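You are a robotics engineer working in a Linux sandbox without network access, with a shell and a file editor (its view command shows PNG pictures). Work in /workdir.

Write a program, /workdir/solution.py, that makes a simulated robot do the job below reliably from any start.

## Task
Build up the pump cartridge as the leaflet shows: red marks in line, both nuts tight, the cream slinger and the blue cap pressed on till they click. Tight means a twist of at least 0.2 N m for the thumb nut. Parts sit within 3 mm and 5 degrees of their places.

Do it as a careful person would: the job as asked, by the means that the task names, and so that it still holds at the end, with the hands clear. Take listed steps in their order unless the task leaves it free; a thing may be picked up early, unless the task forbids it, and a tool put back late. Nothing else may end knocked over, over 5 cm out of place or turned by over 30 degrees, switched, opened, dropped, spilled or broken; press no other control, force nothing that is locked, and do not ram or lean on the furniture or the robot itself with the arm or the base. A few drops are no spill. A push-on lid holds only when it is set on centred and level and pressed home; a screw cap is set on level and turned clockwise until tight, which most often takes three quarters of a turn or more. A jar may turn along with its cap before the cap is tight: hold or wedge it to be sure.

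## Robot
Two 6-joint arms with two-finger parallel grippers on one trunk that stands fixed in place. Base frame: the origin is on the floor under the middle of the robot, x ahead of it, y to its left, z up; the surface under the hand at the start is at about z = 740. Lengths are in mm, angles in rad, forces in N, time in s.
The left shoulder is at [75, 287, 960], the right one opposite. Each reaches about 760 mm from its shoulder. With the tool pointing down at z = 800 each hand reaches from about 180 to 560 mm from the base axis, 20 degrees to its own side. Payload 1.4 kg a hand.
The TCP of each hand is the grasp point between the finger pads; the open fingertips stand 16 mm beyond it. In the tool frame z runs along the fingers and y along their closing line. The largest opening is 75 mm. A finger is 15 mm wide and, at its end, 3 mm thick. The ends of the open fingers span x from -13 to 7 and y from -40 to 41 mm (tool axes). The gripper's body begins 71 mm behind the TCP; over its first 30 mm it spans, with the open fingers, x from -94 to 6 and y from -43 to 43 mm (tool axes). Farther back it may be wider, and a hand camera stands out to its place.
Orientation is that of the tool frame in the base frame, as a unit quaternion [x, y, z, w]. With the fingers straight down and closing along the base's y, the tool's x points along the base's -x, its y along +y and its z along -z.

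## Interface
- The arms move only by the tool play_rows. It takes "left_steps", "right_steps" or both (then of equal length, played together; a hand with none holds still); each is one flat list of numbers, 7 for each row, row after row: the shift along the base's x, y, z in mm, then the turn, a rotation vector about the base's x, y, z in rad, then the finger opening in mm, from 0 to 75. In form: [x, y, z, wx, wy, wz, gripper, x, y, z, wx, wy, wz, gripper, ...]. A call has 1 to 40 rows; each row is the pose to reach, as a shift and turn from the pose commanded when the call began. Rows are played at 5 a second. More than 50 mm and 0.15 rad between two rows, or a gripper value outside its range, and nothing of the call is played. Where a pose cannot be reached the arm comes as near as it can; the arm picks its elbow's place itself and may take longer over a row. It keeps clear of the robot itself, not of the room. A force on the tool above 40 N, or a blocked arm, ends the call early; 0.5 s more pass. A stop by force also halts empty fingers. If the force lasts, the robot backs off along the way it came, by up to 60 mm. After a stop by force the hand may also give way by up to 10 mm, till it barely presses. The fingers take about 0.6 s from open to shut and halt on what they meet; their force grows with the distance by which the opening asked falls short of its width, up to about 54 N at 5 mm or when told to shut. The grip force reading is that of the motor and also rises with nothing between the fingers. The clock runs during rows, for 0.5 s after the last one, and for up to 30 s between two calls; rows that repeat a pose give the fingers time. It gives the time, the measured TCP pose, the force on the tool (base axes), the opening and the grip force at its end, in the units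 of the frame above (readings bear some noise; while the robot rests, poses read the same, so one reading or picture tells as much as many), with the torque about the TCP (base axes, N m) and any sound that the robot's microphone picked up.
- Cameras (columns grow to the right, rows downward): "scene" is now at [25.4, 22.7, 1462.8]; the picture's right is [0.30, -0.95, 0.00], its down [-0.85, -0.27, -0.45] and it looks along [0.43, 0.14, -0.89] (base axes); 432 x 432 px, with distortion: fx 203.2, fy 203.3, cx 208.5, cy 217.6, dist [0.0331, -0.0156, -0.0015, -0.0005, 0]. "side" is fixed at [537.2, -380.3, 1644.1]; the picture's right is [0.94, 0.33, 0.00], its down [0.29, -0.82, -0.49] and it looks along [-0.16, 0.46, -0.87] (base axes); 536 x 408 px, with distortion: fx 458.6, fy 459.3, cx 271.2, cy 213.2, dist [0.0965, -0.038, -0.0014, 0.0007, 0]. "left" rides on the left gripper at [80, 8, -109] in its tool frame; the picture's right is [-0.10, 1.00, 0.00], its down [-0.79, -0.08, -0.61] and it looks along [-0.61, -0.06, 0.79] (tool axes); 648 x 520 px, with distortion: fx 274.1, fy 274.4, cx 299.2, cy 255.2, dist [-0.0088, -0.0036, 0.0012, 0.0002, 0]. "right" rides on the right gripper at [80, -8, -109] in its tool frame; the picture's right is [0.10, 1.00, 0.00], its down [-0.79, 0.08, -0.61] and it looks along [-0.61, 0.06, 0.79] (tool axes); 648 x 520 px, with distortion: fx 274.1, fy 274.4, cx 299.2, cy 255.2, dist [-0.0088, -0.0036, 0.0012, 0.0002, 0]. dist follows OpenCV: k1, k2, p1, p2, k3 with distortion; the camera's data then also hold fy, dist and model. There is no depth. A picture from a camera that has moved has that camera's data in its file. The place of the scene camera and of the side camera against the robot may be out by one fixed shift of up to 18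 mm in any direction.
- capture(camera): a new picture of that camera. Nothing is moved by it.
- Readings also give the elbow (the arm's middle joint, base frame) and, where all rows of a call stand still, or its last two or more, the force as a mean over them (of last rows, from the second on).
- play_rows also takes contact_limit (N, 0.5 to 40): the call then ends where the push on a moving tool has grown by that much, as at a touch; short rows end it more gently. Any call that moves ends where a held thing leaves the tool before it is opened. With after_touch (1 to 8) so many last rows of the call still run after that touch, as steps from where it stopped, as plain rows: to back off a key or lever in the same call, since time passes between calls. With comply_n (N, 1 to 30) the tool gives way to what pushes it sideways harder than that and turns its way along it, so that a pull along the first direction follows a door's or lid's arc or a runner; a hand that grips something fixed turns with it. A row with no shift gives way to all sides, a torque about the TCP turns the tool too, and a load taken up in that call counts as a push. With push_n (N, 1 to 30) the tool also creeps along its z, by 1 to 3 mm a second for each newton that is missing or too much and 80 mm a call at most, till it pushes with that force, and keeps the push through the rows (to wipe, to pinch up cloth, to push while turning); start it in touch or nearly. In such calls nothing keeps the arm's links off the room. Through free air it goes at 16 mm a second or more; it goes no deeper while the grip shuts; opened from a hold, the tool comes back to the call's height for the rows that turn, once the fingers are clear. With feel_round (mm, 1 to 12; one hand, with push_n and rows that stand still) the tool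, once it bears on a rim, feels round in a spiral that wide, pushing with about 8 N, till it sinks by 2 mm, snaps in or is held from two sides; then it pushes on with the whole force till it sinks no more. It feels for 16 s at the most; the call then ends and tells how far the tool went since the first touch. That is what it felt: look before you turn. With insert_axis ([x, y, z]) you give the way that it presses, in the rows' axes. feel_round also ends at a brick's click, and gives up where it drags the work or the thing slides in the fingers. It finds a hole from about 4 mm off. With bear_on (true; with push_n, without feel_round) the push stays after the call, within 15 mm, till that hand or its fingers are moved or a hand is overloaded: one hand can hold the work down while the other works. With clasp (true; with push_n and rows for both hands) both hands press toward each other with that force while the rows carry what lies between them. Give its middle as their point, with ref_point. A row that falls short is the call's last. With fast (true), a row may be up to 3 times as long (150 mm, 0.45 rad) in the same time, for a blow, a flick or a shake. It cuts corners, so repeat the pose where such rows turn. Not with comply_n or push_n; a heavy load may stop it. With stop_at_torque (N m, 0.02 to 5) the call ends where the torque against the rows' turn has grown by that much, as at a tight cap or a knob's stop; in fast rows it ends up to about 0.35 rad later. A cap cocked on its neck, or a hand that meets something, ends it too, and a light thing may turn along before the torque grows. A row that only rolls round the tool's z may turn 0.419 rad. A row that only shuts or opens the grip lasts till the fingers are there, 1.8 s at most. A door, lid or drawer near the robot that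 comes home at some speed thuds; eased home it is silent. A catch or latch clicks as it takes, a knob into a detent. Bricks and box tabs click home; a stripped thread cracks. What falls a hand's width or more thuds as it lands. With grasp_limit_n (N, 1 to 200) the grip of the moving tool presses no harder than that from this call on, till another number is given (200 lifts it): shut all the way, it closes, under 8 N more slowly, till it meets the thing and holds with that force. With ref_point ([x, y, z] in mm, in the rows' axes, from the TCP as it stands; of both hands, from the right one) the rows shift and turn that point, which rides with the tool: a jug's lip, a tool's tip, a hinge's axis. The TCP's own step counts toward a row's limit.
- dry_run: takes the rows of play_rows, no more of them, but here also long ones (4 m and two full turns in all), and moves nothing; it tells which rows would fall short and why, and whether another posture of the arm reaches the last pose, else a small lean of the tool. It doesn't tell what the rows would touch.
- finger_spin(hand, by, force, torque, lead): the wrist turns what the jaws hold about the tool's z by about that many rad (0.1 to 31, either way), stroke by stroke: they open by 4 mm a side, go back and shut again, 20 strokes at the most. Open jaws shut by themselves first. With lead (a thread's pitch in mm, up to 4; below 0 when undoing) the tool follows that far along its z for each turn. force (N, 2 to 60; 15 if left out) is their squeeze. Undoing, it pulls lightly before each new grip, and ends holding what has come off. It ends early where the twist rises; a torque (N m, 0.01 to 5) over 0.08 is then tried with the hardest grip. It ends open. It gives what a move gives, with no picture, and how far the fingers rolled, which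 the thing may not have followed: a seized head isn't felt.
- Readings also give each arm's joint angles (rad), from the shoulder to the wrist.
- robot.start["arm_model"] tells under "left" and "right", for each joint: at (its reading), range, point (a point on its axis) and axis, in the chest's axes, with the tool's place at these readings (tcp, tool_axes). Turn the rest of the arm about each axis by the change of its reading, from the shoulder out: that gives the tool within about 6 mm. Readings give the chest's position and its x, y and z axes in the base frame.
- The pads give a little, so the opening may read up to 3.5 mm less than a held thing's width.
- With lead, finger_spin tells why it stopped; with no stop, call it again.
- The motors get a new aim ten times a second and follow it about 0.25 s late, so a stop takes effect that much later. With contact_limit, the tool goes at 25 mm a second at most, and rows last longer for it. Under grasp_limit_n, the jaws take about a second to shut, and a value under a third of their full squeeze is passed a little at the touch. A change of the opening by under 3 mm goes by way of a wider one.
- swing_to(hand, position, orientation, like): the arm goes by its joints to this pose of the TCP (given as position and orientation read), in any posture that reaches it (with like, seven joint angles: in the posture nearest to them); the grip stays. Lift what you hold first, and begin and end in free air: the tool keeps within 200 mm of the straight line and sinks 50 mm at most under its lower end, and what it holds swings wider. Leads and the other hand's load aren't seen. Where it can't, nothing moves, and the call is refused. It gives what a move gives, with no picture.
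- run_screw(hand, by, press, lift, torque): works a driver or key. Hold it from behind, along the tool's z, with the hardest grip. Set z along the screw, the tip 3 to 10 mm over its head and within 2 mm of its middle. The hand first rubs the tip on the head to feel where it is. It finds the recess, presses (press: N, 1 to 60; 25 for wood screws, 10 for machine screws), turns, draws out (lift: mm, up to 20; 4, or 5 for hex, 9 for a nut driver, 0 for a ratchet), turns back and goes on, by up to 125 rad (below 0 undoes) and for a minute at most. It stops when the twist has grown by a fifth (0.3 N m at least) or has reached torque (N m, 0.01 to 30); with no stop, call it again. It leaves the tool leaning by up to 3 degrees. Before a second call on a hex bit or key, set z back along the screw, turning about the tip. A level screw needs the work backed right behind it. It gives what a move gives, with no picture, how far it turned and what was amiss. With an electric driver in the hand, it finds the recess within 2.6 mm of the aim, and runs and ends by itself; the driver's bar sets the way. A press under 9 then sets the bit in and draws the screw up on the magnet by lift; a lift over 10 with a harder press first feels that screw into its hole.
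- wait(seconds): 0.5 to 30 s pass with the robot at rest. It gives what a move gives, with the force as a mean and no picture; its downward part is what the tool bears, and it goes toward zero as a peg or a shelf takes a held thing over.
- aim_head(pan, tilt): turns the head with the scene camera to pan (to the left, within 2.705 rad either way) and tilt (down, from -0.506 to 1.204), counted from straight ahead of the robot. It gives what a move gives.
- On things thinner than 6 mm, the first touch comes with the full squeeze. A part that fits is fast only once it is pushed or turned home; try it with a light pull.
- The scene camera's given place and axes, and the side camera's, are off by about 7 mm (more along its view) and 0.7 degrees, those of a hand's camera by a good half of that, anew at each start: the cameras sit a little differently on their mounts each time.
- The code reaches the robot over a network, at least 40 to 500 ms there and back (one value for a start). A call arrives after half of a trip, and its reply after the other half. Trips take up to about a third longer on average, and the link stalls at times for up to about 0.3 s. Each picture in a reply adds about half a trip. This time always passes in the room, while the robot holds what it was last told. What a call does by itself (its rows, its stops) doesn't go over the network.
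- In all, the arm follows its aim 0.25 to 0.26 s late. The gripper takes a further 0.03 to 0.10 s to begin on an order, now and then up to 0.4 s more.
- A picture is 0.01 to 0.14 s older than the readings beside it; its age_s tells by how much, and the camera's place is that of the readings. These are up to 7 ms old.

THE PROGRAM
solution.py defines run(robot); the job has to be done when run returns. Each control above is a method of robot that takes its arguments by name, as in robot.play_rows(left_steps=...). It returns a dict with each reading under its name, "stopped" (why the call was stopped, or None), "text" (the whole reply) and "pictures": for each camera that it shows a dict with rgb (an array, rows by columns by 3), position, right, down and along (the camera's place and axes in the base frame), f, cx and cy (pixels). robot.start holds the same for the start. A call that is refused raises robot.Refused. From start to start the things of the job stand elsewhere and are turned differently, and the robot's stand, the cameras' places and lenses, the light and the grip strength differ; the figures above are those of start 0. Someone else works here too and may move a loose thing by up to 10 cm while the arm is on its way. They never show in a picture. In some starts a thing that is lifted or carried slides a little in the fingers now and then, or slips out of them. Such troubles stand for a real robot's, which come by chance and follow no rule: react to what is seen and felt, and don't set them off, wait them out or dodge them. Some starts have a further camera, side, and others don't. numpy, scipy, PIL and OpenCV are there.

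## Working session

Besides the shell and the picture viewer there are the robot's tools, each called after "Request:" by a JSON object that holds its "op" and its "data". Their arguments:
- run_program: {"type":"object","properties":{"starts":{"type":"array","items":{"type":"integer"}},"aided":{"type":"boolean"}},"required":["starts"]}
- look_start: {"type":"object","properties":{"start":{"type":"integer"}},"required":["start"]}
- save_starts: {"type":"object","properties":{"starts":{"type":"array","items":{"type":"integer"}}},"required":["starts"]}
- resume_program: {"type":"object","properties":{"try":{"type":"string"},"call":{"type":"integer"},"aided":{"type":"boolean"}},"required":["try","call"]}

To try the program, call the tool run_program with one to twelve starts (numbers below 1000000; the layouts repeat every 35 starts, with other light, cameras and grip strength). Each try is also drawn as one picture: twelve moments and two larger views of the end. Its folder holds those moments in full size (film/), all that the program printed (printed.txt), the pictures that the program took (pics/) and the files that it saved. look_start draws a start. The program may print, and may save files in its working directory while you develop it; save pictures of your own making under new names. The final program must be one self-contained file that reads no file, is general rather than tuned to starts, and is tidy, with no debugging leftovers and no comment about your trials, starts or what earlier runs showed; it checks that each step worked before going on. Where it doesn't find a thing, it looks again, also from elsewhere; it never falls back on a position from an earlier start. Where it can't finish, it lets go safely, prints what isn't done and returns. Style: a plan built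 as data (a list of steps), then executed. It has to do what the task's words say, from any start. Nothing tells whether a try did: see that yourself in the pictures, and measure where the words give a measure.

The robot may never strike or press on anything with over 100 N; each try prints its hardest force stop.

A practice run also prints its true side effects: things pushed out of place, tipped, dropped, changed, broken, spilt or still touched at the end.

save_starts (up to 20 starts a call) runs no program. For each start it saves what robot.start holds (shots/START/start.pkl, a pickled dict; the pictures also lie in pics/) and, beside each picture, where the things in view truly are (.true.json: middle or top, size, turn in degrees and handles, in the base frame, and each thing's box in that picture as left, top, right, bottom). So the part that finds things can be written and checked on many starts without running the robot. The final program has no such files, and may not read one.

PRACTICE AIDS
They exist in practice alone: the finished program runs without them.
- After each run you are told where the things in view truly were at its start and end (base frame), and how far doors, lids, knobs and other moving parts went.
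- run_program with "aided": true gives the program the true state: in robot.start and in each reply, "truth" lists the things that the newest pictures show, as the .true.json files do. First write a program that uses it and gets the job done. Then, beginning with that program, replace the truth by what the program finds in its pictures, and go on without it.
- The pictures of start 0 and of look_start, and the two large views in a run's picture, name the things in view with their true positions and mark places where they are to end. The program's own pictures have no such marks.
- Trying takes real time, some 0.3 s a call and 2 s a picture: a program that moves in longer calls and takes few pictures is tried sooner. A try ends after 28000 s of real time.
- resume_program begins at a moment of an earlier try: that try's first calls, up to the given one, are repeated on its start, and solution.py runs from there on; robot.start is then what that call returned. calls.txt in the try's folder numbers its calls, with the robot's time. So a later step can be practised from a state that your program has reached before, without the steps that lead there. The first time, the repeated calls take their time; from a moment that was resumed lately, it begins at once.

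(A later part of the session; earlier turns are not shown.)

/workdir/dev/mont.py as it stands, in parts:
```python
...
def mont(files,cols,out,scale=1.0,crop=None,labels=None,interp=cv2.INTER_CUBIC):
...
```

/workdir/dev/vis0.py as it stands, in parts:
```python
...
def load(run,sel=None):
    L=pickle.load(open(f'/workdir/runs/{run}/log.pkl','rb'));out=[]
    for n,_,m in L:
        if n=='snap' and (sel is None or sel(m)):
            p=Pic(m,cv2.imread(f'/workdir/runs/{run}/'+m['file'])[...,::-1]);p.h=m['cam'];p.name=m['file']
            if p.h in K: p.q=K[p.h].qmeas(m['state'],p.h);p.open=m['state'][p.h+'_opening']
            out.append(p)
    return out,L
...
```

View /workdir/v/a.png

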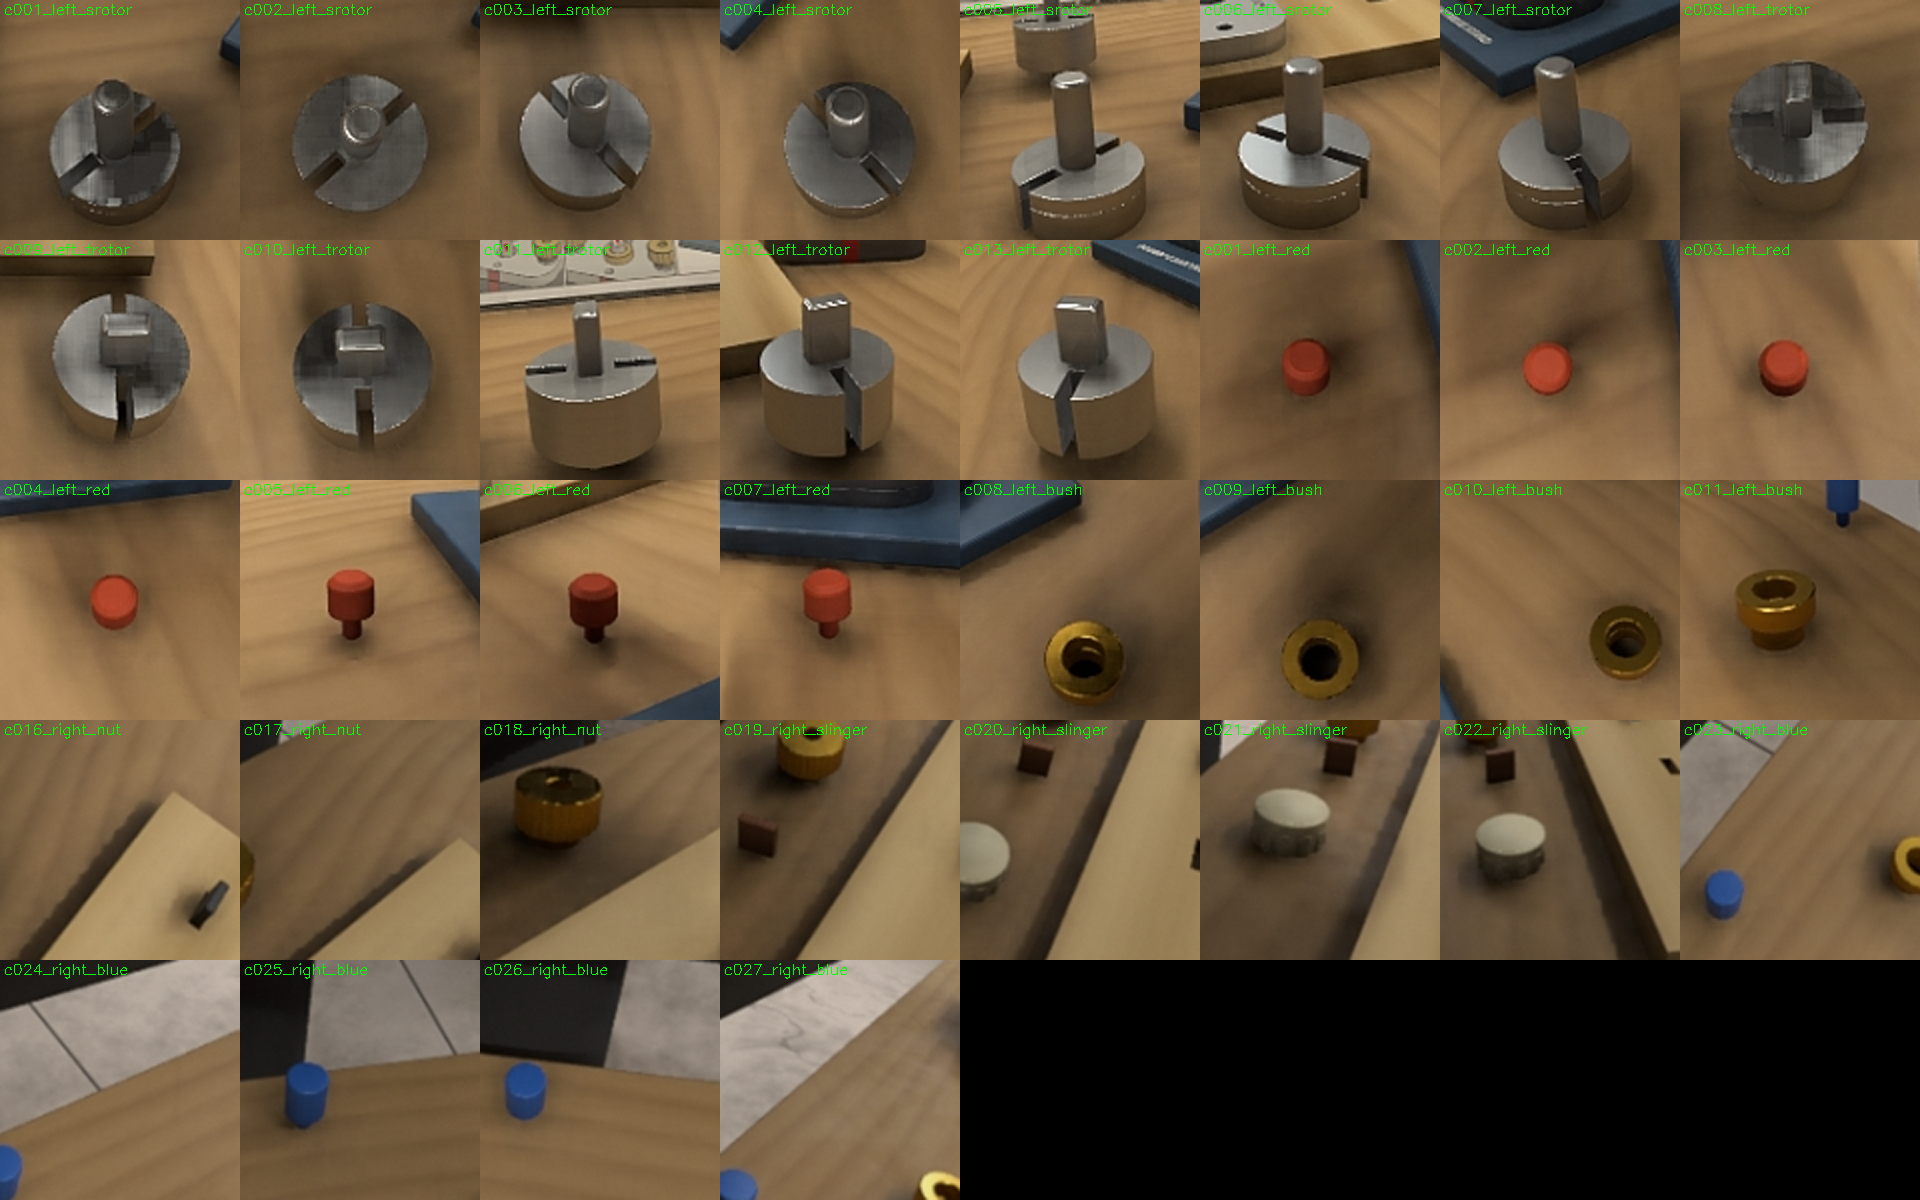

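```bash
cd /workdir; ls; ls dev src runs; cat src/a_geometry.py; cat dev/lib1.py
```

```text
dev
pics
runs
shots
solution.py
src
start0
v
dev:
007_start0.fit
007_start0.obs
007_start26.fit
007_start26.obs
__pycache__
lib0.py
lib1.py
mont.py
t1.py
t2.py
t3.py
t4.py
vis0.py

runs:
003_start0
004_start0
005_start0
005_start1
006_start1
007_start0
007_start26
008_start2
008_start70

src:
a_geometry.py
import cv2
import numpy as np

# ---------------------------------------------------------------- geometry

DEG = np.pi / 180
UP = np.array([0.0, 0.0, 1.0])


def rot(vector):
    return cv2.Rodrigues(np.asarray(vector, float))[0]


def rotvec(R):
    v = np.array([R[2, 1] - R[1, 2], R[0, 2] - R[2, 0], R[1, 0] - R[0, 1]]) / 2
    sin, cos = np.linalg.norm(v), (np.trace(R) - 1) / 2
    if sin < 1e-6:
        return v if cos > 0 else cv2.Rodrigues(R)[0].ravel()
    return v * np.arctan2(sin, cos) / sin


def rot_z(angle):
    c, s = np.cos(angle), np.sin(angle)
    return np.array([[c, -s, 0], [s, c, 0], [0, 0, 1]])


def pose(p=(0, 0, 0), R=None):
    T = np.eye(4)
    T[:3, 3] = p
    if R is not None:
        T[:3, :3] = R
    return T


def flat(x, y, z, yaw=0.0):
    return pose((x, y, z), rot_z(yaw))


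def inv(T):
    return pose(-T[:3, :3].T @ T[:3, 3], T[:3, :3].T)


def apply(T, points):
    return np.asarray(points) @ T[:3, :3].T + T[:3, 3]


def twist(d):
    """The small motion with shift d[:3] and turn d[3:]."""
    return pose(d[:3], rot(d[3:]))


def untwist(T):
    return np.r_[T[:3, 3], rotvec(T[:3, :3])]


def skew(v):
    return np.array([[0, -v[2], v[1]], [v[2], 0, -v[0]], [-v[1], v[0], 0]])


def adjoint(T):
    """Carries a small motion from the frame T into the frame that T is given in."""
    A = np.zeros((6, 6))
    A[:3, :3] = A[3:, 3:] = T[:3, :3]
    A[:3, 3:] = skew(T[:3, 3]) @ T[:3, :3]
    return A


def shifted(T, shift):
    return pose(shift) @ T


def raised(T, height):
    return shifted(T, UP * height)


def yaw_of(T):
    return np.arctan2(T[1, 0] - T[0, 1], T[0, 0] + T[1, 1])


def tilt_of(T):
    return np.arccos(np.clip(T[2, 2], -1, 1))


def wrap(angle, period=2 * np.pi):
    return (angle + period / 2) % period - period / 2


def unit(v):
    return v / np.maximum(np.linalg.norm(v, axis=-1, keepdims=True), 1e-9)


def circle(diameter, x=0.0, y=0.0):
    a = np.linspace(0, 2 * np.pi, 32 if diameter > 15 else 20, endpoint=False)
    return np.c_[x + diameter / 2 * np.cos(a), y + diameter / 2 * np.sin(a)]


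def oblong(length, width, radius=0.0, x=0.0, y=0.0):
    arc = np.linspace(0, np.pi / 2, 10) if radius else [0]
    return np.array([[x + sx * (length / 2 - radius) + radius * np.cos(a + k * np.pi / 2),
                      y + sy * (width / 2 - radius) + radius * np.sin(a + k * np.pi / 2)]
                     for k, (sx, sy) in enumerate([(1, 1), (-1, 1), (-1, -1), (1, -1)]) for a in arc])


def along(outline, step):
    """Evenly spread points on a closed outline, with the outline's direction at each."""
    sides = np.roll(outline, -1, 0) - outline
    ends = np.r_[0, np.cumsum(np.linalg.norm(sides, axis=1))]
    count = max(int(ends[-1] / step), 16)
    s = (np.arange(count) + 0.5) * ends[-1] / count
    k = np.searchsorted(ends, s) - 1
    return outline[k] + unit(sides)[k] * (s - ends[k])[:, None], unit(sides)[k]


class Prism:
    """A convex outline drawn up from z0 to z1, with holes in its top."""

    def __init__(self, outline, z0, z1, holes=(), step=1.0):
        self.outline, self.z0, self.z1, self.holes, self.step = outline, z0, z1, holes, step
        sides = unit(np.roll(outline, -1, 0) - outline)
        self.normals = np.c_[sides[:, 1], -sides[:, 0]]
        self.offsets = (self.normals * outline).sum(1)
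        self.planes = np.r_[np.c_[self.normals, np.zeros(len(outline))], [UP, -UP]]
        self.limits = np.r_[self.offsets, z1, -z0]
        self.corners = np.array([[x, y, z] for z in (z0, z1) for x, y in outline])
        self.rims = [along(outline, step)] + [along(hole, min(step, 1.5)) for hole in holes]

    def edges(self, eye):
        """Points on the edges that face the eye, each with its direction and its kind."""
        found = []

        def add(xy, z, direction, kind):
            n = len(xy)
            found.append(np.c_[xy, np.broadcast_to(z, n), direction, np.full(n, kind)])

        xy, d = self.rims[0]
        front = ((eye[:2] - xy) * np.c_[d[:, 1], -d[:, 0]]).sum(1) > 0
        for z, whole, sign, kind in ((self.z1, eye[2] > self.z1, 1, TOP), (self.z0, eye[2] < self.z0, -1, FOOT)):
            keep = front | whole
            add(xy[keep], z, sign * np.c_[d[keep], np.zeros(keep.sum())], kind)
        if eye[2] > self.z1:
            for xy, d in self.rims[1:]:
                add(xy, self.z1, np.c_[d, np.zeros(len(d))], HOLE)
        front = self.normals @ eye[:2] > self.offsets
        z = np.arange(self.z0 + self.step / 2, self.z1, self.step)
        for k in np.nonzero(front != np.roll(front, 1))[0]:
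            add(np.tile(self.outline[k], (len(z), 1)), z, np.tile(UP if front[k] else -UP, (len(z), 1)), SIDE)
        return np.vstack(found)

    def hides(self, points, eye, grow=-0.25):
        """Which of the points have this prism between them and the eye."""
        room = self.limits + grow - self.planes @ eye
        rate = (points - eye) @ self.planes.T
        t = room / np.where(np.abs(rate) < 1e-9, 1e-9, rate)
        enter = np.where(rate < 0, t, 0).max(1)
        leave = np.where(rate >= 0, t, 1).min(1)
        return enter < np.minimum(leave, 1)

    def distance(self, points):
        """How far points lie outside the prism (below zero: inside); never more than the true distance."""
        return (points @ self.planes.T - self.limits).max(-1)


TOP, FOOT, SIDE, HOLE = range(4)
"""Exploration helpers (development only)."""
import numpy as np, pickle, cv2, time
from scipy.spatial.transform import Rotation as Rot
from scipy.optimize import least_squares
np.set_printoptions(suppress=True,linewidth=200,precision=4)
J=[0,1,3,4,5,6]
def rv(v): return cv2.Rodrigues(np.asarray(v,float))[0]
def vr(R): return Rot.from_matrix(R).as_rotvec()
def T_(R,p):
    T=np.eye(4);T[:3,:3]=R;T[:3,3]=p;return T
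def Rz(a): return rv([0,0,a])
def Ry(a): return rv([0,a,0])
def Rx(a): return rv([a,0,0])
DOWN=np.diag([-1.,1,-1])
def tool(yaw=0,pitch=0,roll=0): return Rz(np.radians(yaw))@Ry(-np.radians(pitch))@Rx(np.radians(roll))@DOWN
RNG=np.array([[-2.58309, 3.01942], [-1.53589, 2.05949], [0.03491, 3.05433], [-1.53589, 1.53589], [0.03491, 3.10669], [-2.05949, 2.05949]])
class Kin:
    def __init__(k,h):
        s=k.s=1 if h=='left' else -1
        k.pt=np.array([[60,s*300,919.1],[80,s*300,960],[80,s*300,1224],[20,s*300,1469],[20,s*300,1543],[20,s*300,1543.]])
        k.ax=np.array([[0,0,-s],[0,1,0],[0,1,0],[0,1,0],[-s,0,0],[0,1,0.]])
        k.T0=T_(np.array([[1,0,0],[0,0,s],[0,-s,0.]]).T,[64,s*133.7,1543])
    def fk(s,q,jac=False,frames=False):
        T=np.eye(4);A=[];P=[];F=[]
        for i in range(6):
            A.append(T[:3,:3]@s.ax[i]);P.append(T[:3,:3]@s.pt[i]+T[:3,3])
            R=rv(s.ax[i]*q[i]); T=T@T_(R,s.pt[i]-R@s.pt[i]);F.append(T)
        T=T@s.T0;A=np.array(A);P=np.array(P)
        if frames: return T,A,P,F
        if jac: return T,np.vstack([np.cross(A,T[:3,3]-P).T,A.T])
        return T
    def ik(k,T,margin=.04):
        s=k.s;x,z=T[:3,0],T[:3,2]
        W=T[:3,3]-166.3*z-44*x-[60,s*300,960]
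        az=np.arctan2(W[1],W[0]);r=np.array([np.cos(az),np.sin(az),0]);n=np.array([-r[1],r[0],0])
        q4=np.arccos(np.clip(-s*z@n,-1,1));phi=np.arctan2(z@r,z[2])%(2*np.pi)
        u=W@r-20-74*np.sin(phi);v=W[2]-74*np.cos(phi);L=np.hypot(60,245)
        c=(u*u+v*v-264**2-L*L)/(2*264*L)
        if c>.995: return None
        e=np.arccos(c);q1=np.arctan2(u,v)-np.arctan2(L*np.sin(e),264+L*c);q2=e+np.arctan2(60,245)
        x0=r*np.cos(phi)-np.array([0,0,1])*np.sin(phi)
        q5=np.arctan2(np.cross(x0,x)@(-s*z),x0@x)
        q=np.array([-s*az,q1,q2,phi-q1-q2,q4,q5])
        return q if np.all(q>RNG[:,0]+margin) and np.all(q<RNG[:,1]-margin) else None
    def qmeas(k,r,h):
        q=np.array(r[h+'_joint angles'])[J];F,Jm=k.fk(q,True)
        R=Rot.from_quat(r[h+'_orientation']).as_matrix()
        w=np.r_[[1/.08]*3,[1/.0008]*3]
        e=np.r_[r[h+'_position']-F[:3,3],vr(R@F[:3,:3].T)]
        return q+np.linalg.lstsq(np.vstack([Jm*w[:,None],np.eye(6)/.0005]),np.r_[e*w,np.zeros(6)],rcond=None)[0]
K={h:Kin(h) for h in('left','right')}
CAM={'left':np.array([80,8,-109.]),'right':np.array([80,-8,-109.])}
def extra(r): return [l for l in r['text'].split('\n') if not l.startswith(('left_','right_','time','chest','head'))and 'allow' not in l]
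class Bot:
    def __init__(s,robot):
        s.r=robot; s.last=robot.start; s.k=K
        s.qc={h:s.q(h) for h in K}; s.g={h:75 for h in s.k}; s.log=[('start',None,{k:v for k,v in robot.start.items() if k!='pictures'})]; s.n=0
    def cmd(s,h): return K[h].fk(s.qc[h])
    def pose(s,h): return K[h].fk(s.q(h))
    def q(s,h): return K[h].qmeas(s.last,h)
    def call(s,name,**kw):
        r=getattr(s.r,name)(**kw)
        if 'left_position' in r: s.last=r
        s.log.append((name,kw,{k:v for k,v in r.items() if k!='pictures'}))
        if extra(r) or r['stopped']: print(len(s.log),name,r['stopped'],extra(r))
        return r
    def play(s,h,qs,gs=None,**kw):
        for i in range(0,len(qs),40):
            C=s.cmd(h); rows=[]
            for j,q in enumerate(qs[i:i+40]):
                if gs is not None: s.g[h]=gs[i+j] if np.ndim(gs) else gs
                T=K[h].fk(q);rows+=list(T[:3,3]-C[:3,3])+list(vr(T[:3,:3]@C[:3,:3].T))+[s.g[h]]
            r=s.call('play_rows',**{h+'_steps':[float(v) for v in rows]},**kw); s.qc[h]=np.array(q)
            s.log[-1][2].update(qc=np.array(q),hand=h,qm=s.q(h))
            if r['stopped'] or 'out of reach' in r['text']:
                s.qc[h]=s.q(h); break
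        return r
    def jgo(s,h,q,g=None,hold=0,**kw):
        q0=s.qc[h];n=1
        while True:
            qs=[q0+(q-q0)*i/n for i in range(n+1)];Ts=[K[h].fk(x) for x in qs]
            if all(np.linalg.norm(a[:3,3]-b[:3,3])<40 and np.linalg.norm(vr(a[:3,:3]@b[:3,:3].T))<.14 for a,b in zip(Ts,Ts[1:])): break
            n+=1
        return s.play(h,qs[1:]+[q]*hold,g,**kw)
    def line(s,h,T,g=None,step=30,hold=0,**kw):
        C=s.cmd(h); d=T[:3,3]-C[:3,3]; w=vr(T[:3,:3]@C[:3,:3].T)
        n=int(max(1,np.ceil(np.linalg.norm(d)/step),np.ceil(np.linalg.norm(w)/.13)))
        qs=[K[h].ik(T_(rv(w*i/n)@C[:3,:3],C[:3,3]+d*i/n),.01) for i in range(1,n+1)]
        if any(q is None for q in qs): print('line unreachable'); return None
        return s.play(h,qs+[qs[-1]]*hold,g,**kw)
    def rel(s,h,d,w=(0,0,0),**kw):
        C=s.cmd(h); return s.line(h,T_(rv(w)@C[:3,:3],C[:3,3]+d),**kw)
    def go(s,h,p,R,g=None,**kw):
        q=s.k[h].ik(T_(R,p))
        if q is None: print('unreachable',np.round(p)); return None
        return s.jgo(h,q,g,**kw)
    def snap(s,cam,tag=''):
        r=s.r.capture(camera=cam); p=dict(r['pictures'][cam]); s.n+=1
        name=f'c{s.n:03d}_{cam}_{tag}.png'; cv2.imwrite(name,p['rgb'][...,::-1])
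        m={k:v for k,v in p.items() if k!='rgb'}; m.update(file=name,cam=cam,tag=tag,truth=r.get('truth'),state={k:v for k,v in s.last.items() if k not in('pictures','text','truth','arm_model')})
        s.log.append(('snap',None,m)); s.truth=r.get('truth'); return p
    def view(s,h,target,dist,yaw=0,pitch=0,tag='',off=10,roll=0,g=None):
        R=tool(yaw,pitch,roll); a=np.radians(37.6-off)
        v=np.array([-np.sin(a),-np.sign(CAM[h][1])*.1*np.sin(a),np.cos(a)])
        p=np.array(target)-R@(CAM[h]+v*dist)
        if s.go(h,p,R,g,hold=1) is not None: return s.snap(h,tag)
    def save(s): pickle.dump(s.log,open('log.pkl','wb'))
```

```bash
cd /workdir; cat dev/vis0.py; cat dev/mont.py; cat dev/t3.py; cat solution.py
```

```text
import sys;sys.path[:0]=['/workdir/dev','/workdir/src']
from a_geometry import *
import pickle,lib1
from lib1 import K
class Pic:
    maps={}
    def __init__(s,d,rgb):
        s.d=d;s.f=np.array([d['f'],d['fy']]);s.c=np.array([d['cx'],d['cy']])
        M=np.array([[d['f'],0,d['cx']],[0,d['fy'],d['cy']],[0,0,1]]);s.size=rgb.shape[1::-1]
        key=(d['f'],d['cx'])
        if key not in s.maps: s.maps[key]=cv2.initUndistortRectifyMap(M,np.array(d['dist'],float),None,M,s.size,cv2.CV_32FC1)
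        s.rgb=cv2.remap(rgb.astype(np.float32),*s.maps[key],cv2.INTER_CUBIC,borderMode=cv2.BORDER_REPLICATE)
        U,_,V=np.linalg.svd(np.array([d['right'],d['down'],d['along']]).T)
        s.T=pose(d['position'],U@V)
    def px(s,P): return P[...,:2]/np.maximum(P[...,2:],1)*s.f+s.c
    def at(s,uv,im=None):
        uv=uv.astype(np.float32);return cv2.remap(s.rgb if im is None else im,uv[...,0],uv[...,1],cv2.INTER_CUBIC,borderMode=cv2.BORDER_REPLICATE)
def load(run,sel=None):
    L=pickle.load(open(f'/workdir/runs/{run}/log.pkl','rb'));out=[]
    for n,_,m in L:
        if n=='snap' and (sel is None or sel(m)):
            p=Pic(m,cv2.imread(f'/workdir/runs/{run}/'+m['file'])[...,::-1]);p.h=m['cam'];p.name=m['file']
            if p.h in K: p.q=K[p.h].qmeas(m['state'],p.h);p.open=m['state'][p.h+'_opening']
            out.append(p)
    return out,L
def edges(model,X):
    eye=inv(X)[:3,3];E=[]
    for i,m in enumerate(model):
        e=m.edges(eye);ok=np.ones(len(e),bool)
        for o in model:
            if o is not m: ok&=~o.hides(e[:,:3],eye)
        E.append(np.c_[e[ok],np.full(ok.sum(),i)])
    return np.vstack(E)
def proj(p,X,E):
    P=apply(X,E[:,:3]);uv=p.px(P);t=unit(p.px(P+.1*E[:,3:6]@X[:3,:3].T)-uv);n=np.c_[-t[:,1],t[:,0]]
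    g=np.c_[n*p.f/P[:,2:],-(n*(uv-p.c)).sum(1)/P[:,2]]@X[:3,:3]
    return uv,n,np.c_[g,np.cross(E[:,:3],g)]
def peaks(p,uv,n,R,im=None):
    s=np.arange(-R-1,R+1.01,.5)
    prof=p.at(uv[:,None]+n[:,None]*s[None,:,None],im)
    g=np.linalg.norm(prof[:,2:]-prof[:,:-2],axis=2);s=s[1:-1]
    a,b,c=g[:,:-2],g[:,1:-1],g[:,2:]
    pk=(b>=a)&(b>c);off=s[1:-1]+.25*(a-c)/np.minimum(a-2*b+c,-1e-6)*pk
    return off,b*pk/(np.maximum(prof[:,2:-2].mean(2),.3)*2.2/128)**.545
def fit(p,model,X,sig=(20,20,20,.2,.2,.2),radii=(14,10,7,5,3,2,2),thr=5,gam=2.2,mask=None,sel=None):
    im=cv2.GaussianBlur((np.maximum(p.rgb,0)/128)**gam*128/gam,(0,0),.6);X0=X;W0=np.diag(1/np.array(sig,float)**2)
    for R in radii:
        E=edges(model,X);uv,n,Jm=proj(p,X,E)
        ok=(uv>3).all(1)&(uv<np.array(p.size)-4).all(1)
        if mask is not None: ok&=mask[np.clip(uv[:,1].astype(int),0,519),np.clip(uv[:,0].astype(int),0,647)]==0
        if sel: ok&=sel(E)
        E,uv,n,Jm=E[ok],uv[ok],n[ok],Jm[ok]
        if len(E)<5: return X,0,None
        off,g=peaks(p,uv,n,R,im);d=np.zeros(6);e0=untwist(inv(X0)@X)
        for sc in (R*.6,R*.35,R*.2):
            r=off-(Jm@d)[:,None];w=g*g/(g*g+thr**2*4)*(g>thr*.6)/(1+(r/sc)**2)**2
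            k=w.argmax(1);i=np.arange(len(k));w=w[i,k];o=off[i,k]
            H=Jm.T@(Jm*w[:,None])/max(sc,.5)**2
            d=np.linalg.solve(H+W0,Jm.T@(w*o)/max(sc,.5)**2-W0@e0)
        X=X@twist(d)
    return X,w.mean(),dict(E=E,uv=uv+n*o[:,None],n=n,w=w,H=H,r=o-Jm@d,J=Jm)
def draw(p,items,scale=3,box=None,pad=12):
    uv=np.vstack([p.px(apply(X,edges(m,X)[:,:3])) for m,X in items])
    if box is None: box=np.r_[np.maximum(uv.min(0)-pad,0),np.minimum(uv.max(0)+pad,p.size)].astype(int)
    elif np.ndim(box)==0:
        c=(uv.min(0)+uv.max(0))/2;c=np.clip(c,box/2,np.array(p.size)-box/2);box=np.r_[c-box/2,c-box/2].astype(int)+[0,0,box,box]
    im=cv2.resize(np.clip(p.rgb[box[1]:box[3],box[0]:box[2],::-1],0,255).astype(np.uint8),None,fx=scale,fy=scale,interpolation=cv2.INTER_CUBIC)
    for u in (uv-box[:2]+.5)*scale-.5: cv2.circle(im,tuple(np.round(u).astype(int)),0 if scale<5 else 1,(0,255,0),-1)
    return im[::-1,::-1].copy()
from scipy.spatial import cKDTree
def coarse(p,model,X,R=36,step=2,mask=None):
    im=cv2.GaussianBlur(p.rgb,(0,0),1.5);gx=cv2.Sobel(im,-1,1,0)/8;gy=cv2.Sobel(im,-1,0,1)/8
    xx,yy,xy=(gx*gx).sum(2),(gy*gy).sum(2),(gx*gy).sum(2);m=xx+yy+16;A=(xx-yy)/m;B=2*xy/m
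    if mask is not None: A[mask>0]=0;B[mask>0]=0
    uv,n,_=proj(p,X,edges(model,X));a=n[:,0]**2-n[:,1]**2;b=2*n[:,0]*n[:,1]
    s=np.arange(-R,R+1,step);D=np.stack(np.meshgrid(s,s),-1).reshape(-1,2)
    u=np.clip(np.round(uv[None]+D[:,None]).astype(int),0,np.array(p.size)-1)
    sc=(A[u[...,1],u[...,0]]*a+B[u[...,1],u[...,0]]*b).mean(1);d=D[sc.argmax()]
    c=uv.mean(0);r0=unit(np.r_[(c-p.c)/p.f,1]);r1=unit(np.r_[(c+d-p.c)/p.f,1])
    return pose(R=rot(np.cross(r0,r1)))@X
def shapefit(P,Xs,make,th,iters=4,gam=2.2,sig=(20,20,20,.2,.2,.2),prior=3.):
    th=np.array(th,float);n=len(th)
    for it in range(iters):
        m0=make(th);ms=[make(th+.05*np.eye(n)[i]) for i in range(n)];H=np.eye(n)/np.array(prior)**2;g=np.zeros(n);sc=[];rr=[]
        for k,p in enumerate(P):
            Xs[k],s,o=fit(p,m0,Xs[k],sig,radii=(4,3,2,2),gam=gam,mask=getattr(p,'mask',None));sc.append(s)
            if o is None: continue
            def res(m):
                E=edges(m,Xs[k]);uv,nn,_=proj(p,Xs[k],E)
                d,i=cKDTree(np.c_[uv,E[:,6:]*100,nn*5]).query(np.c_[o['uv'],o['E'][:,6:]*100,o['n']*5])
                return ((o['uv']-uv[i])*nn[i]).sum(1),d
            r,d=res(m0);A=np.array([(r-res(m)[0])/.05 for m in ms]).T;w=o['w']*(d<5)*(np.abs(A).max(1)<5)
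            Jm=o['J'];Hp=np.linalg.inv(Jm.T@(Jm*w[:,None])+np.diag(1/np.array(sig)**2)*.25);C=A.T@(Jm*w[:,None])
            H+=A.T@(A*w[:,None])-C@Hp@C.T;g+=A.T@(w*r)-C@Hp@(Jm.T@(w*r));rr.append(np.median(np.abs(r[w>.2])))
        th=th+np.linalg.solve(H,g)*1.2
    print(th.round(2),'sd',(np.sqrt(np.diag(np.linalg.inv(H)))).round(2),np.mean(sc).round(3),np.min(sc).round(3),np.mean(rr).round(3))
    return th
import cv2,numpy as np,sys
def mont(files,cols,out,scale=1.0,crop=None,labels=None,interp=cv2.INTER_CUBIC):
    ims=[]
    for i,f in enumerate(files):
        im=cv2.imread(f) if isinstance(f,str) else f
        if crop: im=im[crop[1]:crop[3],crop[0]:crop[2]]
        im=cv2.resize(im,None,fx=scale,fy=scale,interpolation=interp if scale>1 else cv2.INTER_AREA)
        if labels: cv2.putText(im,str(labels[i]),(3,14),0,0.5,(0,255,0),1)
        ims.append(im)
    h=max(i.shape[0] for i in ims);w=max(i.shape[1] for i in ims)
    rows=(len(ims)+cols-1)//cols
    M=np.zeros((h*rows,w*cols,3),np.uint8)
    for k,im in enumerate(ims):
        M[(k//cols)*h:(k//cols)*h+im.shape[0],(k%cols)*w:(k%cols)*w+im.shape[1]]=im
    cv2.imwrite(out,M)
import sys;sys.path.insert(0,'dev')
from vis0 import *
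np.set_printoptions(formatter={'float':lambda x:f'{x:6.2f}'})
def MOUNT(s):
    z=unit(np.array([-.6094,-s*.0597,.7906]));x=unit(np.cross(z,UP));return pose([80,s*7.8,-109],np.c_[x,np.cross(z,x),z])
def grav(h,q):
    T,A,P,F=K[h].fk(q,frames=True)
    ms=[(1,1.47,(P[1]+P[2])/2),(2,.98,(P[2]+P[3])/2),(3,.47,(P[3]*.2+P[4]*.8)),(4,.4,P[4]+T[:3,2]*35),(5,.7,P[4]+T[:3,2]*85+T[:3,0]*10)]
    return np.array([sum(A[j]@np.cross((c-P[j])/1000,[0,0,-9.81*m]) for k,m,c in ms if k>=j) for j in range(6)])
G={'stand':np.array([.4,.4,.005]),'mount':np.array([3,3,3,.01,.01,.01]),'off':np.full(6,.05),'base':np.array([10,10,10,.03,.03,.03]),'flex':np.full(6,.01),'gain':np.full(6,.02),'lash':np.full(6,.005),'glash':np.full(6,.005),'link':np.tile([2,2,2,.01,.01,.01],5),'ecc':np.full(12,.01),'ecc2':np.full(12,.005)}
def model(o,p):
    h=o['h'];k=K[h];q0=o['q'];q=q0+p.get('off',0)+p.get('flex',0)*o['tau']+p.get('gain',0)*(q0-[.7,.5,1.5,.9,1.57,0])+p.get('lash',0)*o['dir']+p.get('glash',0)*np.tanh(o['tau']/.05)
    if 'ecc' in p: q=q+p['ecc'][:6]*np.sin(q0)+p['ecc'][6:]*np.cos(q0)
    if 'ecc2' in p: q=q+p['ecc2'][:6]*np.sin(2*q0)+p['ecc2'][6:]*np.cos(2*q0)
    T=np.eye(4)
    if 'base' in p: T=pose(k.pt[0])@twist(p['base'])@pose(-k.pt[0])
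    for i in range(6):
        if i and 'link' in p: T=T@pose(k.pt[i])@twist(p['link'][6*i-6:6*i])@pose(-k.pt[i])
        R=rot(k.ax[i]*q[i]);T=T@pose(k.pt[i]-R@k.pt[i],R)
    return T@k.T0@MOUNT(k.s)@twist(p['mount'])
def solve(O,W,names,show=False):
    sg=np.concatenate([G[n] for n in names])
    def un(x):
        x=x*sg;p={};i=0
        for n in names: p[n]=x[i:i+len(G[n])];i+=len(G[n])
        return p
    def res(x):
        p=un(x);S=W@flat(*p['stand'][:2],0,p['stand'][2])@pose((0,0,32))
        return np.array([untwist(inv(S)@model(o,p)@o['X']@pose((0,0,32))) for o in O])
    s=np.array([.3,.3,.3,.002,.002,.002])
    x=np.zeros(len(sg));I=np.eye(len(sg))
    for it in range(2):
        r0=(res(x)/s).ravel();Jm=np.array([((res(x+1e-3*e)/s).ravel()-r0)/1e-3 for e in I]).T;w=np.ones(len(r0))
        for k in range(10):
            d=-np.linalg.solve(Jm.T@(Jm*w[:,None])+I,Jm.T@(w*r0)+x);w=1/(1+((r0+Jm@d)/2.5)**2)
        x=x+d
    class r: pass
    r.x=x;r.cost=(6.25*np.log(1/w).sum()+x@x+np.linalg.slogdet(Jm.T@(Jm*w[:,None])+I)[1])
    e=res(r.x)*[1,1,1,57.3,57.3,57.3];print(names[2:],np.median(np.abs(e),0)*1.48,round(r.cost))
    if show:
        for n,v in un(r.x).items(): print('    ',n,v*np.where(G[n]<.1,57.3,1))
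    return e
if __name__=='__main__':
  for run in ('007_start0','007_start26'):
    OO,W=pickle.load(open(f'dev/{run}.obs','rb'))
    for h in K:
        O=[o for o in OO if o['h']==h]
        for i,o in enumerate(O): o['tau']=grav(h,o['q']);o['dir']=np.tanh((o['q']-O[max(i-1,0)]['q'])/.02)
        print(run,h)
        b=['stand','mount','off']
        for n in ([],['flex'],['flex','base'],['flex','base','gain'],['flex','base','lash'],['flex','base','glash'],['flex','base','link'],['flex','base','ecc']): solve(O,W,b+n)
        solve(O,W,b+['flex','base','gain','lash','glash'],True)
import sys; sys.path.insert(0,'/workdir/dev')
from lib1 import *
def run(robot):
    b=Bot(robot)
    S=[t for t in robot.start['truth'] if 'stand' in t['name']][0]['centre']
    park={'left':[280,380,1000],'right':[280,-380,1000]}
    def orbit(h,n,t,d,views):
        az=np.degrees(np.arctan2(t[1]-K[h].s*300,t[0]-60))
        for yaw,pitch in views:
            R=tool(az+yaw,pitch);a=np.radians(37.6-10);v=np.array([-np.sin(a),-K[h].s*.1*np.sin(a),np.cos(a)])
            p=np.array(t)-R@(CAM[h]+v*d);p[2]=max(p[2],t[2]+25 if pitch<30 else t[2]+20)
            if K[h].ik(T_(R,p)) is None or (p+R@CAM[h])[0]<215: continue
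            if b.cmd(h)[2,3]<850:
                q=b.qc[h].copy();q[1]-=.15;b.jgo(h,q)
            q=K[h].ik(T_(R,p));b.jgo(h,q-[0,.15,0,0,0,0]);b.jgo(h,q,hold=1);b.snap(h,n)
    V=[(0,0),(0,-20),(90,-5),(-90,-5),(0,35),(70,30),(-70,30)]
    try:
        b.go('right',park['right'],tool(0))
        if S[0]==438:
            for n,t,d in [('srotor',[385,290,762],175),('trotor',[501,286,766],175),('cover',[392,411,767],175),('middle',[409,546,765],175),('thin',[297,455,771],175)]: orbit('left',n,t,d,V)
            orbit('left','thick',[596,451,762],180,[(0,25),(0,35),(30,30),(-30,30)])
            b.go('left',[350,300,960],tool(0))
            # fingers seen by the other hand
            for yl in (0,45,-45,-90,-135):
                b.go('left',[330,30,960],tool(yl),30)
                for pr,dz in((45,0),(25,0)):
                    R=tool(80,pr);a=np.radians(37.6-16);v=np.array([-np.sin(a),0,np.cos(a)])
                    if b.go('right',np.array([330,30,980])-R@(CAM['right']+v*(270 if yl<-80 else 235)),R,75,hold=1): b.snap('right','fing')
            b.go('right',park['right'],tool(0))
            b.go('left',[560,100,880],tool(0,40))
            for g in (75,60,45,30,15,0): b.play('left',[b.qc['left']]*3,g);b.snap('left','open')
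        else:
            orbit('left','red',[396,171,750],160,V);orbit('left','bush',[262,91,750],160,V+[(-110,25)]);orbit('left','thick',[267,303,777],175,V)
            b.rel('left',[0,0,100]);b.go('left',park['left'],tool(0))
            V2=[(80,-5),(80,15),(80,35),(105,25),(-110,0),(-110,30)]
            orbit('right','nut',[228,-135,750],160,V2);orbit('right','slinger',[222,-243,748],160,V2);
            b.rel('right',[20,0,50]);b.go('right',[280,-60,880],tool(100))
            orbit('right','blue',[198,28,752],175,[(50,-5),(70,15),(90,20),(110,10),(35,30)])
    finally: b.save()
```

View /workdir/start0/pics/000_side.png

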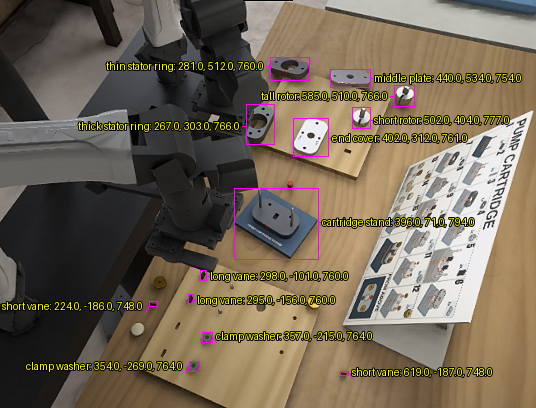

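```bash
cd /workdir; ls runs/008_start2 runs/008_start70 | tr '\n' ' '; ls shots/0 shots/0/pics; python -c "
import json;d=json.load(open('shots/0/pics/'+[f for f in __import__('os').listdir('shots/0/pics') if 'scene.true' in f][0]));print(d)"
```

```text
runs/008_start2: c001_left_srotor.png c002_left_srotor.png c003_left_srotor.png c004_left_srotor.png c005_left_srotor.png c006_left_srotor.png c007_left_srotor.png c008_left_trotor.png c009_left_trotor.png c010_left_trotor.png c011_left_trotor.png c012_left_trotor.png c013_left_trotor.png c014_left_cover.png c015_left_cover.png c016_left_cover.png c017_left_cover.png c018_left_cover.png c019_left_cover.png c020_left_cover.png c021_left_middle.png c022_left_middle.png c023_left_middle.png c024_left_middle.png c025_left_middle.png c026_left_middle.png c027_left_thin.png c028_left_thin.png c029_left_thin.png c030_left_thin.png c031_left_thin.png c032_left_thick.png c033_left_thick.png c034_left_thick.png c035_left_thick.png c036_right_fing.png c037_right_fing.png c038_right_fing.png c039_right_fing.png c040_right_fing.png c041_right_fing.png c042_right_fing.png c043_right_fing.png c044_right_fing.png c045_right_fing.png c046_left_open.png c047_left_open.png c048_left_open.png c049_left_open.png c050_left_open.png c051_left_open.png calls.txt film film.png log.pkl pics printed.txt solution.py  runs/008_start70: c001_left_red.png c002_left_red.png c003_left_red.png c004_left_red.png c005_left_red.png c006_left_red.png c007_left_red.png c008_left_bush.png c009_left_bush.png c010_left_bush.png c011_left_bush.png c012_left_thick.png c013_left_thick.png c014_left_thick.png c015_left_thick.png c016_right_nut.png c017_right_nut.png c018_right_nut.png c019_right_slinger.png c020_right_slinger.png c021_right_slinger.png c022_right_slinger.png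 c023_right_blue.png c024_right_blue.png c025_right_blue.png c026_right_blue.png c027_right_blue.png calls.txt film film.png log.pkl pics printed.txt solution.py shots/0:
pics
start.pkl

shots/0/pics:
000_left.json
000_left.png
000_left.true.json
000_right.json
000_right.png
000_right.true.json
000_scene.json
000_scene.png
000_scene.true.json
000_side.json
000_side.png
000_side.true.json
{'time_s': 0.0, 'things': [{'name': 'cartridge stand', 'centre': [396.0, 71.0, 794.0], 'size': [150.0, 110.0, 108.0], 'yaw': -15.0, 'tilt': 0, 'foot_top_z': [740.0, 847.0], 'box': [207, 199, 251, 244]}, {'name': 'thick stator ring', 'centre': [267.0, 303.0, 766.0], 'size': [104.0, 60.0, 22.0], 'yaw': -92.0, 'tilt': 0, 'foot_top_z': [755.0, 777.0], 'box': [143, 220, 173, 243]}, {'name': 'middle plate', 'centre': [440.0, 534.0, 754.0], 'size': [104.0, 60.0, 10.0], 'yaw': 21.0, 'tilt': 13, 'foot_top_z': [738.0, 770.0], 'box': [117, 174, 135, 192]}, {'name': 'thin stator ring', 'centre': [281.0, 512.0, 760.0], 'size': [104.0, 60.0, 16.0], 'yaw': -12.0, 'tilt': 14, 'foot_top_z': [738.0, 782.0], 'box': [99, 200, 123, 227]}, {'name': 'end cover', 'centre': [402.0, 312.0, 761.0], 'size': [104.0, 60.0, 12.0], 'yaw': -94.0, 'tilt': 0, 'foot_top_z': [755.0, 767.0], 'box': [158, 192, 184, 212]}, {'name': 'tall rotor', 'centre': [585.0, 510.0, 766.0], 'size': [41.0, 42.0, 52.0], 'yaw': 71.0, 'tilt': 0, 'foot_top_z': [740.0, 792.0]}, {'name': 'short rotor', 'centre': [502.0, 404.0, 777.0], 'size': [41.0, 42.0, 44.0], 'yaw': 86.0, 'tilt': 0, 'foot_top_z': [755.0, 799.0], 'box': [154, 170, 165, 182]}, {'name': 'long vane', 'centre': [298.0, -101.0, 760.0], 'size': [13.0, 4.0, 21.0], 'yaw': -93.0, 'tilt': 0, 'foot_top_z': [749.0, 770.0]}, {'name': 'short vane', 'centre': [619.0, -187.0, 748.0], 'size': [13.0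, 4.0, 15.0], 'yaw': 14.0, 'tilt': 0, 'foot_top_z': [740.0, 755.0]}, {'name': 'dowel pin', 'centre': [363.0, -105.0, 759.0], 'size': [6.0, 6.0, 26.0], 'yaw': -93.0, 'tilt': 0, 'foot_top_z': [746.0, 772.0]}, {'name': 'clamp washer', 'centre': [357.0, -215.0, 764.0], 'size': [18.0, 18.0, 4.0], 'yaw': -93.0, 'tilt': 0, 'foot_top_z': [762.0, 766.0], 'box': [303, 248, 309, 253]}, {'name': 'long vane', 'centre': [295.0, -156.0, 760.0], 'size': [13.0, 4.0, 21.0], 'yaw': -93.0, 'tilt': 0, 'foot_top_z': [749.0, 770.0]}, {'name': 'short vane', 'centre': [224.0, -186.0, 748.0], 'size': [13.0, 4.0, 15.0], 'yaw': 10.0, 'tilt': 0, 'foot_top_z': [740.0, 755.0]}, {'name': 'dowel pin', 'centre': [360.0, -160.0, 759.0], 'size': [6.0, 6.0, 26.0], 'yaw': -93.0, 'tilt': 0, 'foot_top_z': [746.0, 772.0]}, {'name': 'clamp washer', 'centre': [354.0, -269.0, 764.0], 'size': [18.0, 18.0, 4.0], 'yaw': -93.0, 'tilt': 0, 'foot_top_z': [762.0, 766.0], 'box': [319, 254, 325, 259]}, {'name': 'bearing bush', 'centre': [262.0, 91.0, 748.0], 'size': [24.0, 24.0, 17.0], 'yaw': 19.0, 'tilt': 0, 'foot_top_z': [740.0, 757.0], 'box': [210, 247, 217, 254]}]}
```

```bash
cd /workdir; python -c "
import sys;sys.path.insert(0,'dev')
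from mont import *
import glob
f=sorted(glob.glob('runs/008_start2/c0*.png'))
ims=[cv2.imread(x)[::-1,::-1].copy() for x in f[:13]]
mont(ims,5,'v/a.png',2.4,crop=(285,250,415,380),labels=range(1,14))
ims=[cv2.imread(x)[::-1,::-1].copy() for x in [f[i] for i in (13,14,15,20,21,22,26,27,28)]]+[cv2.imread(x)[::-1,::-1].copy() for x in sorted(glob.glob('runs/008_start70/*thick.png'))[:3]]
mont(ims,4,'v/b.png',1.9,crop=(245,215,455,415))
"
```

```text
(no output)
```

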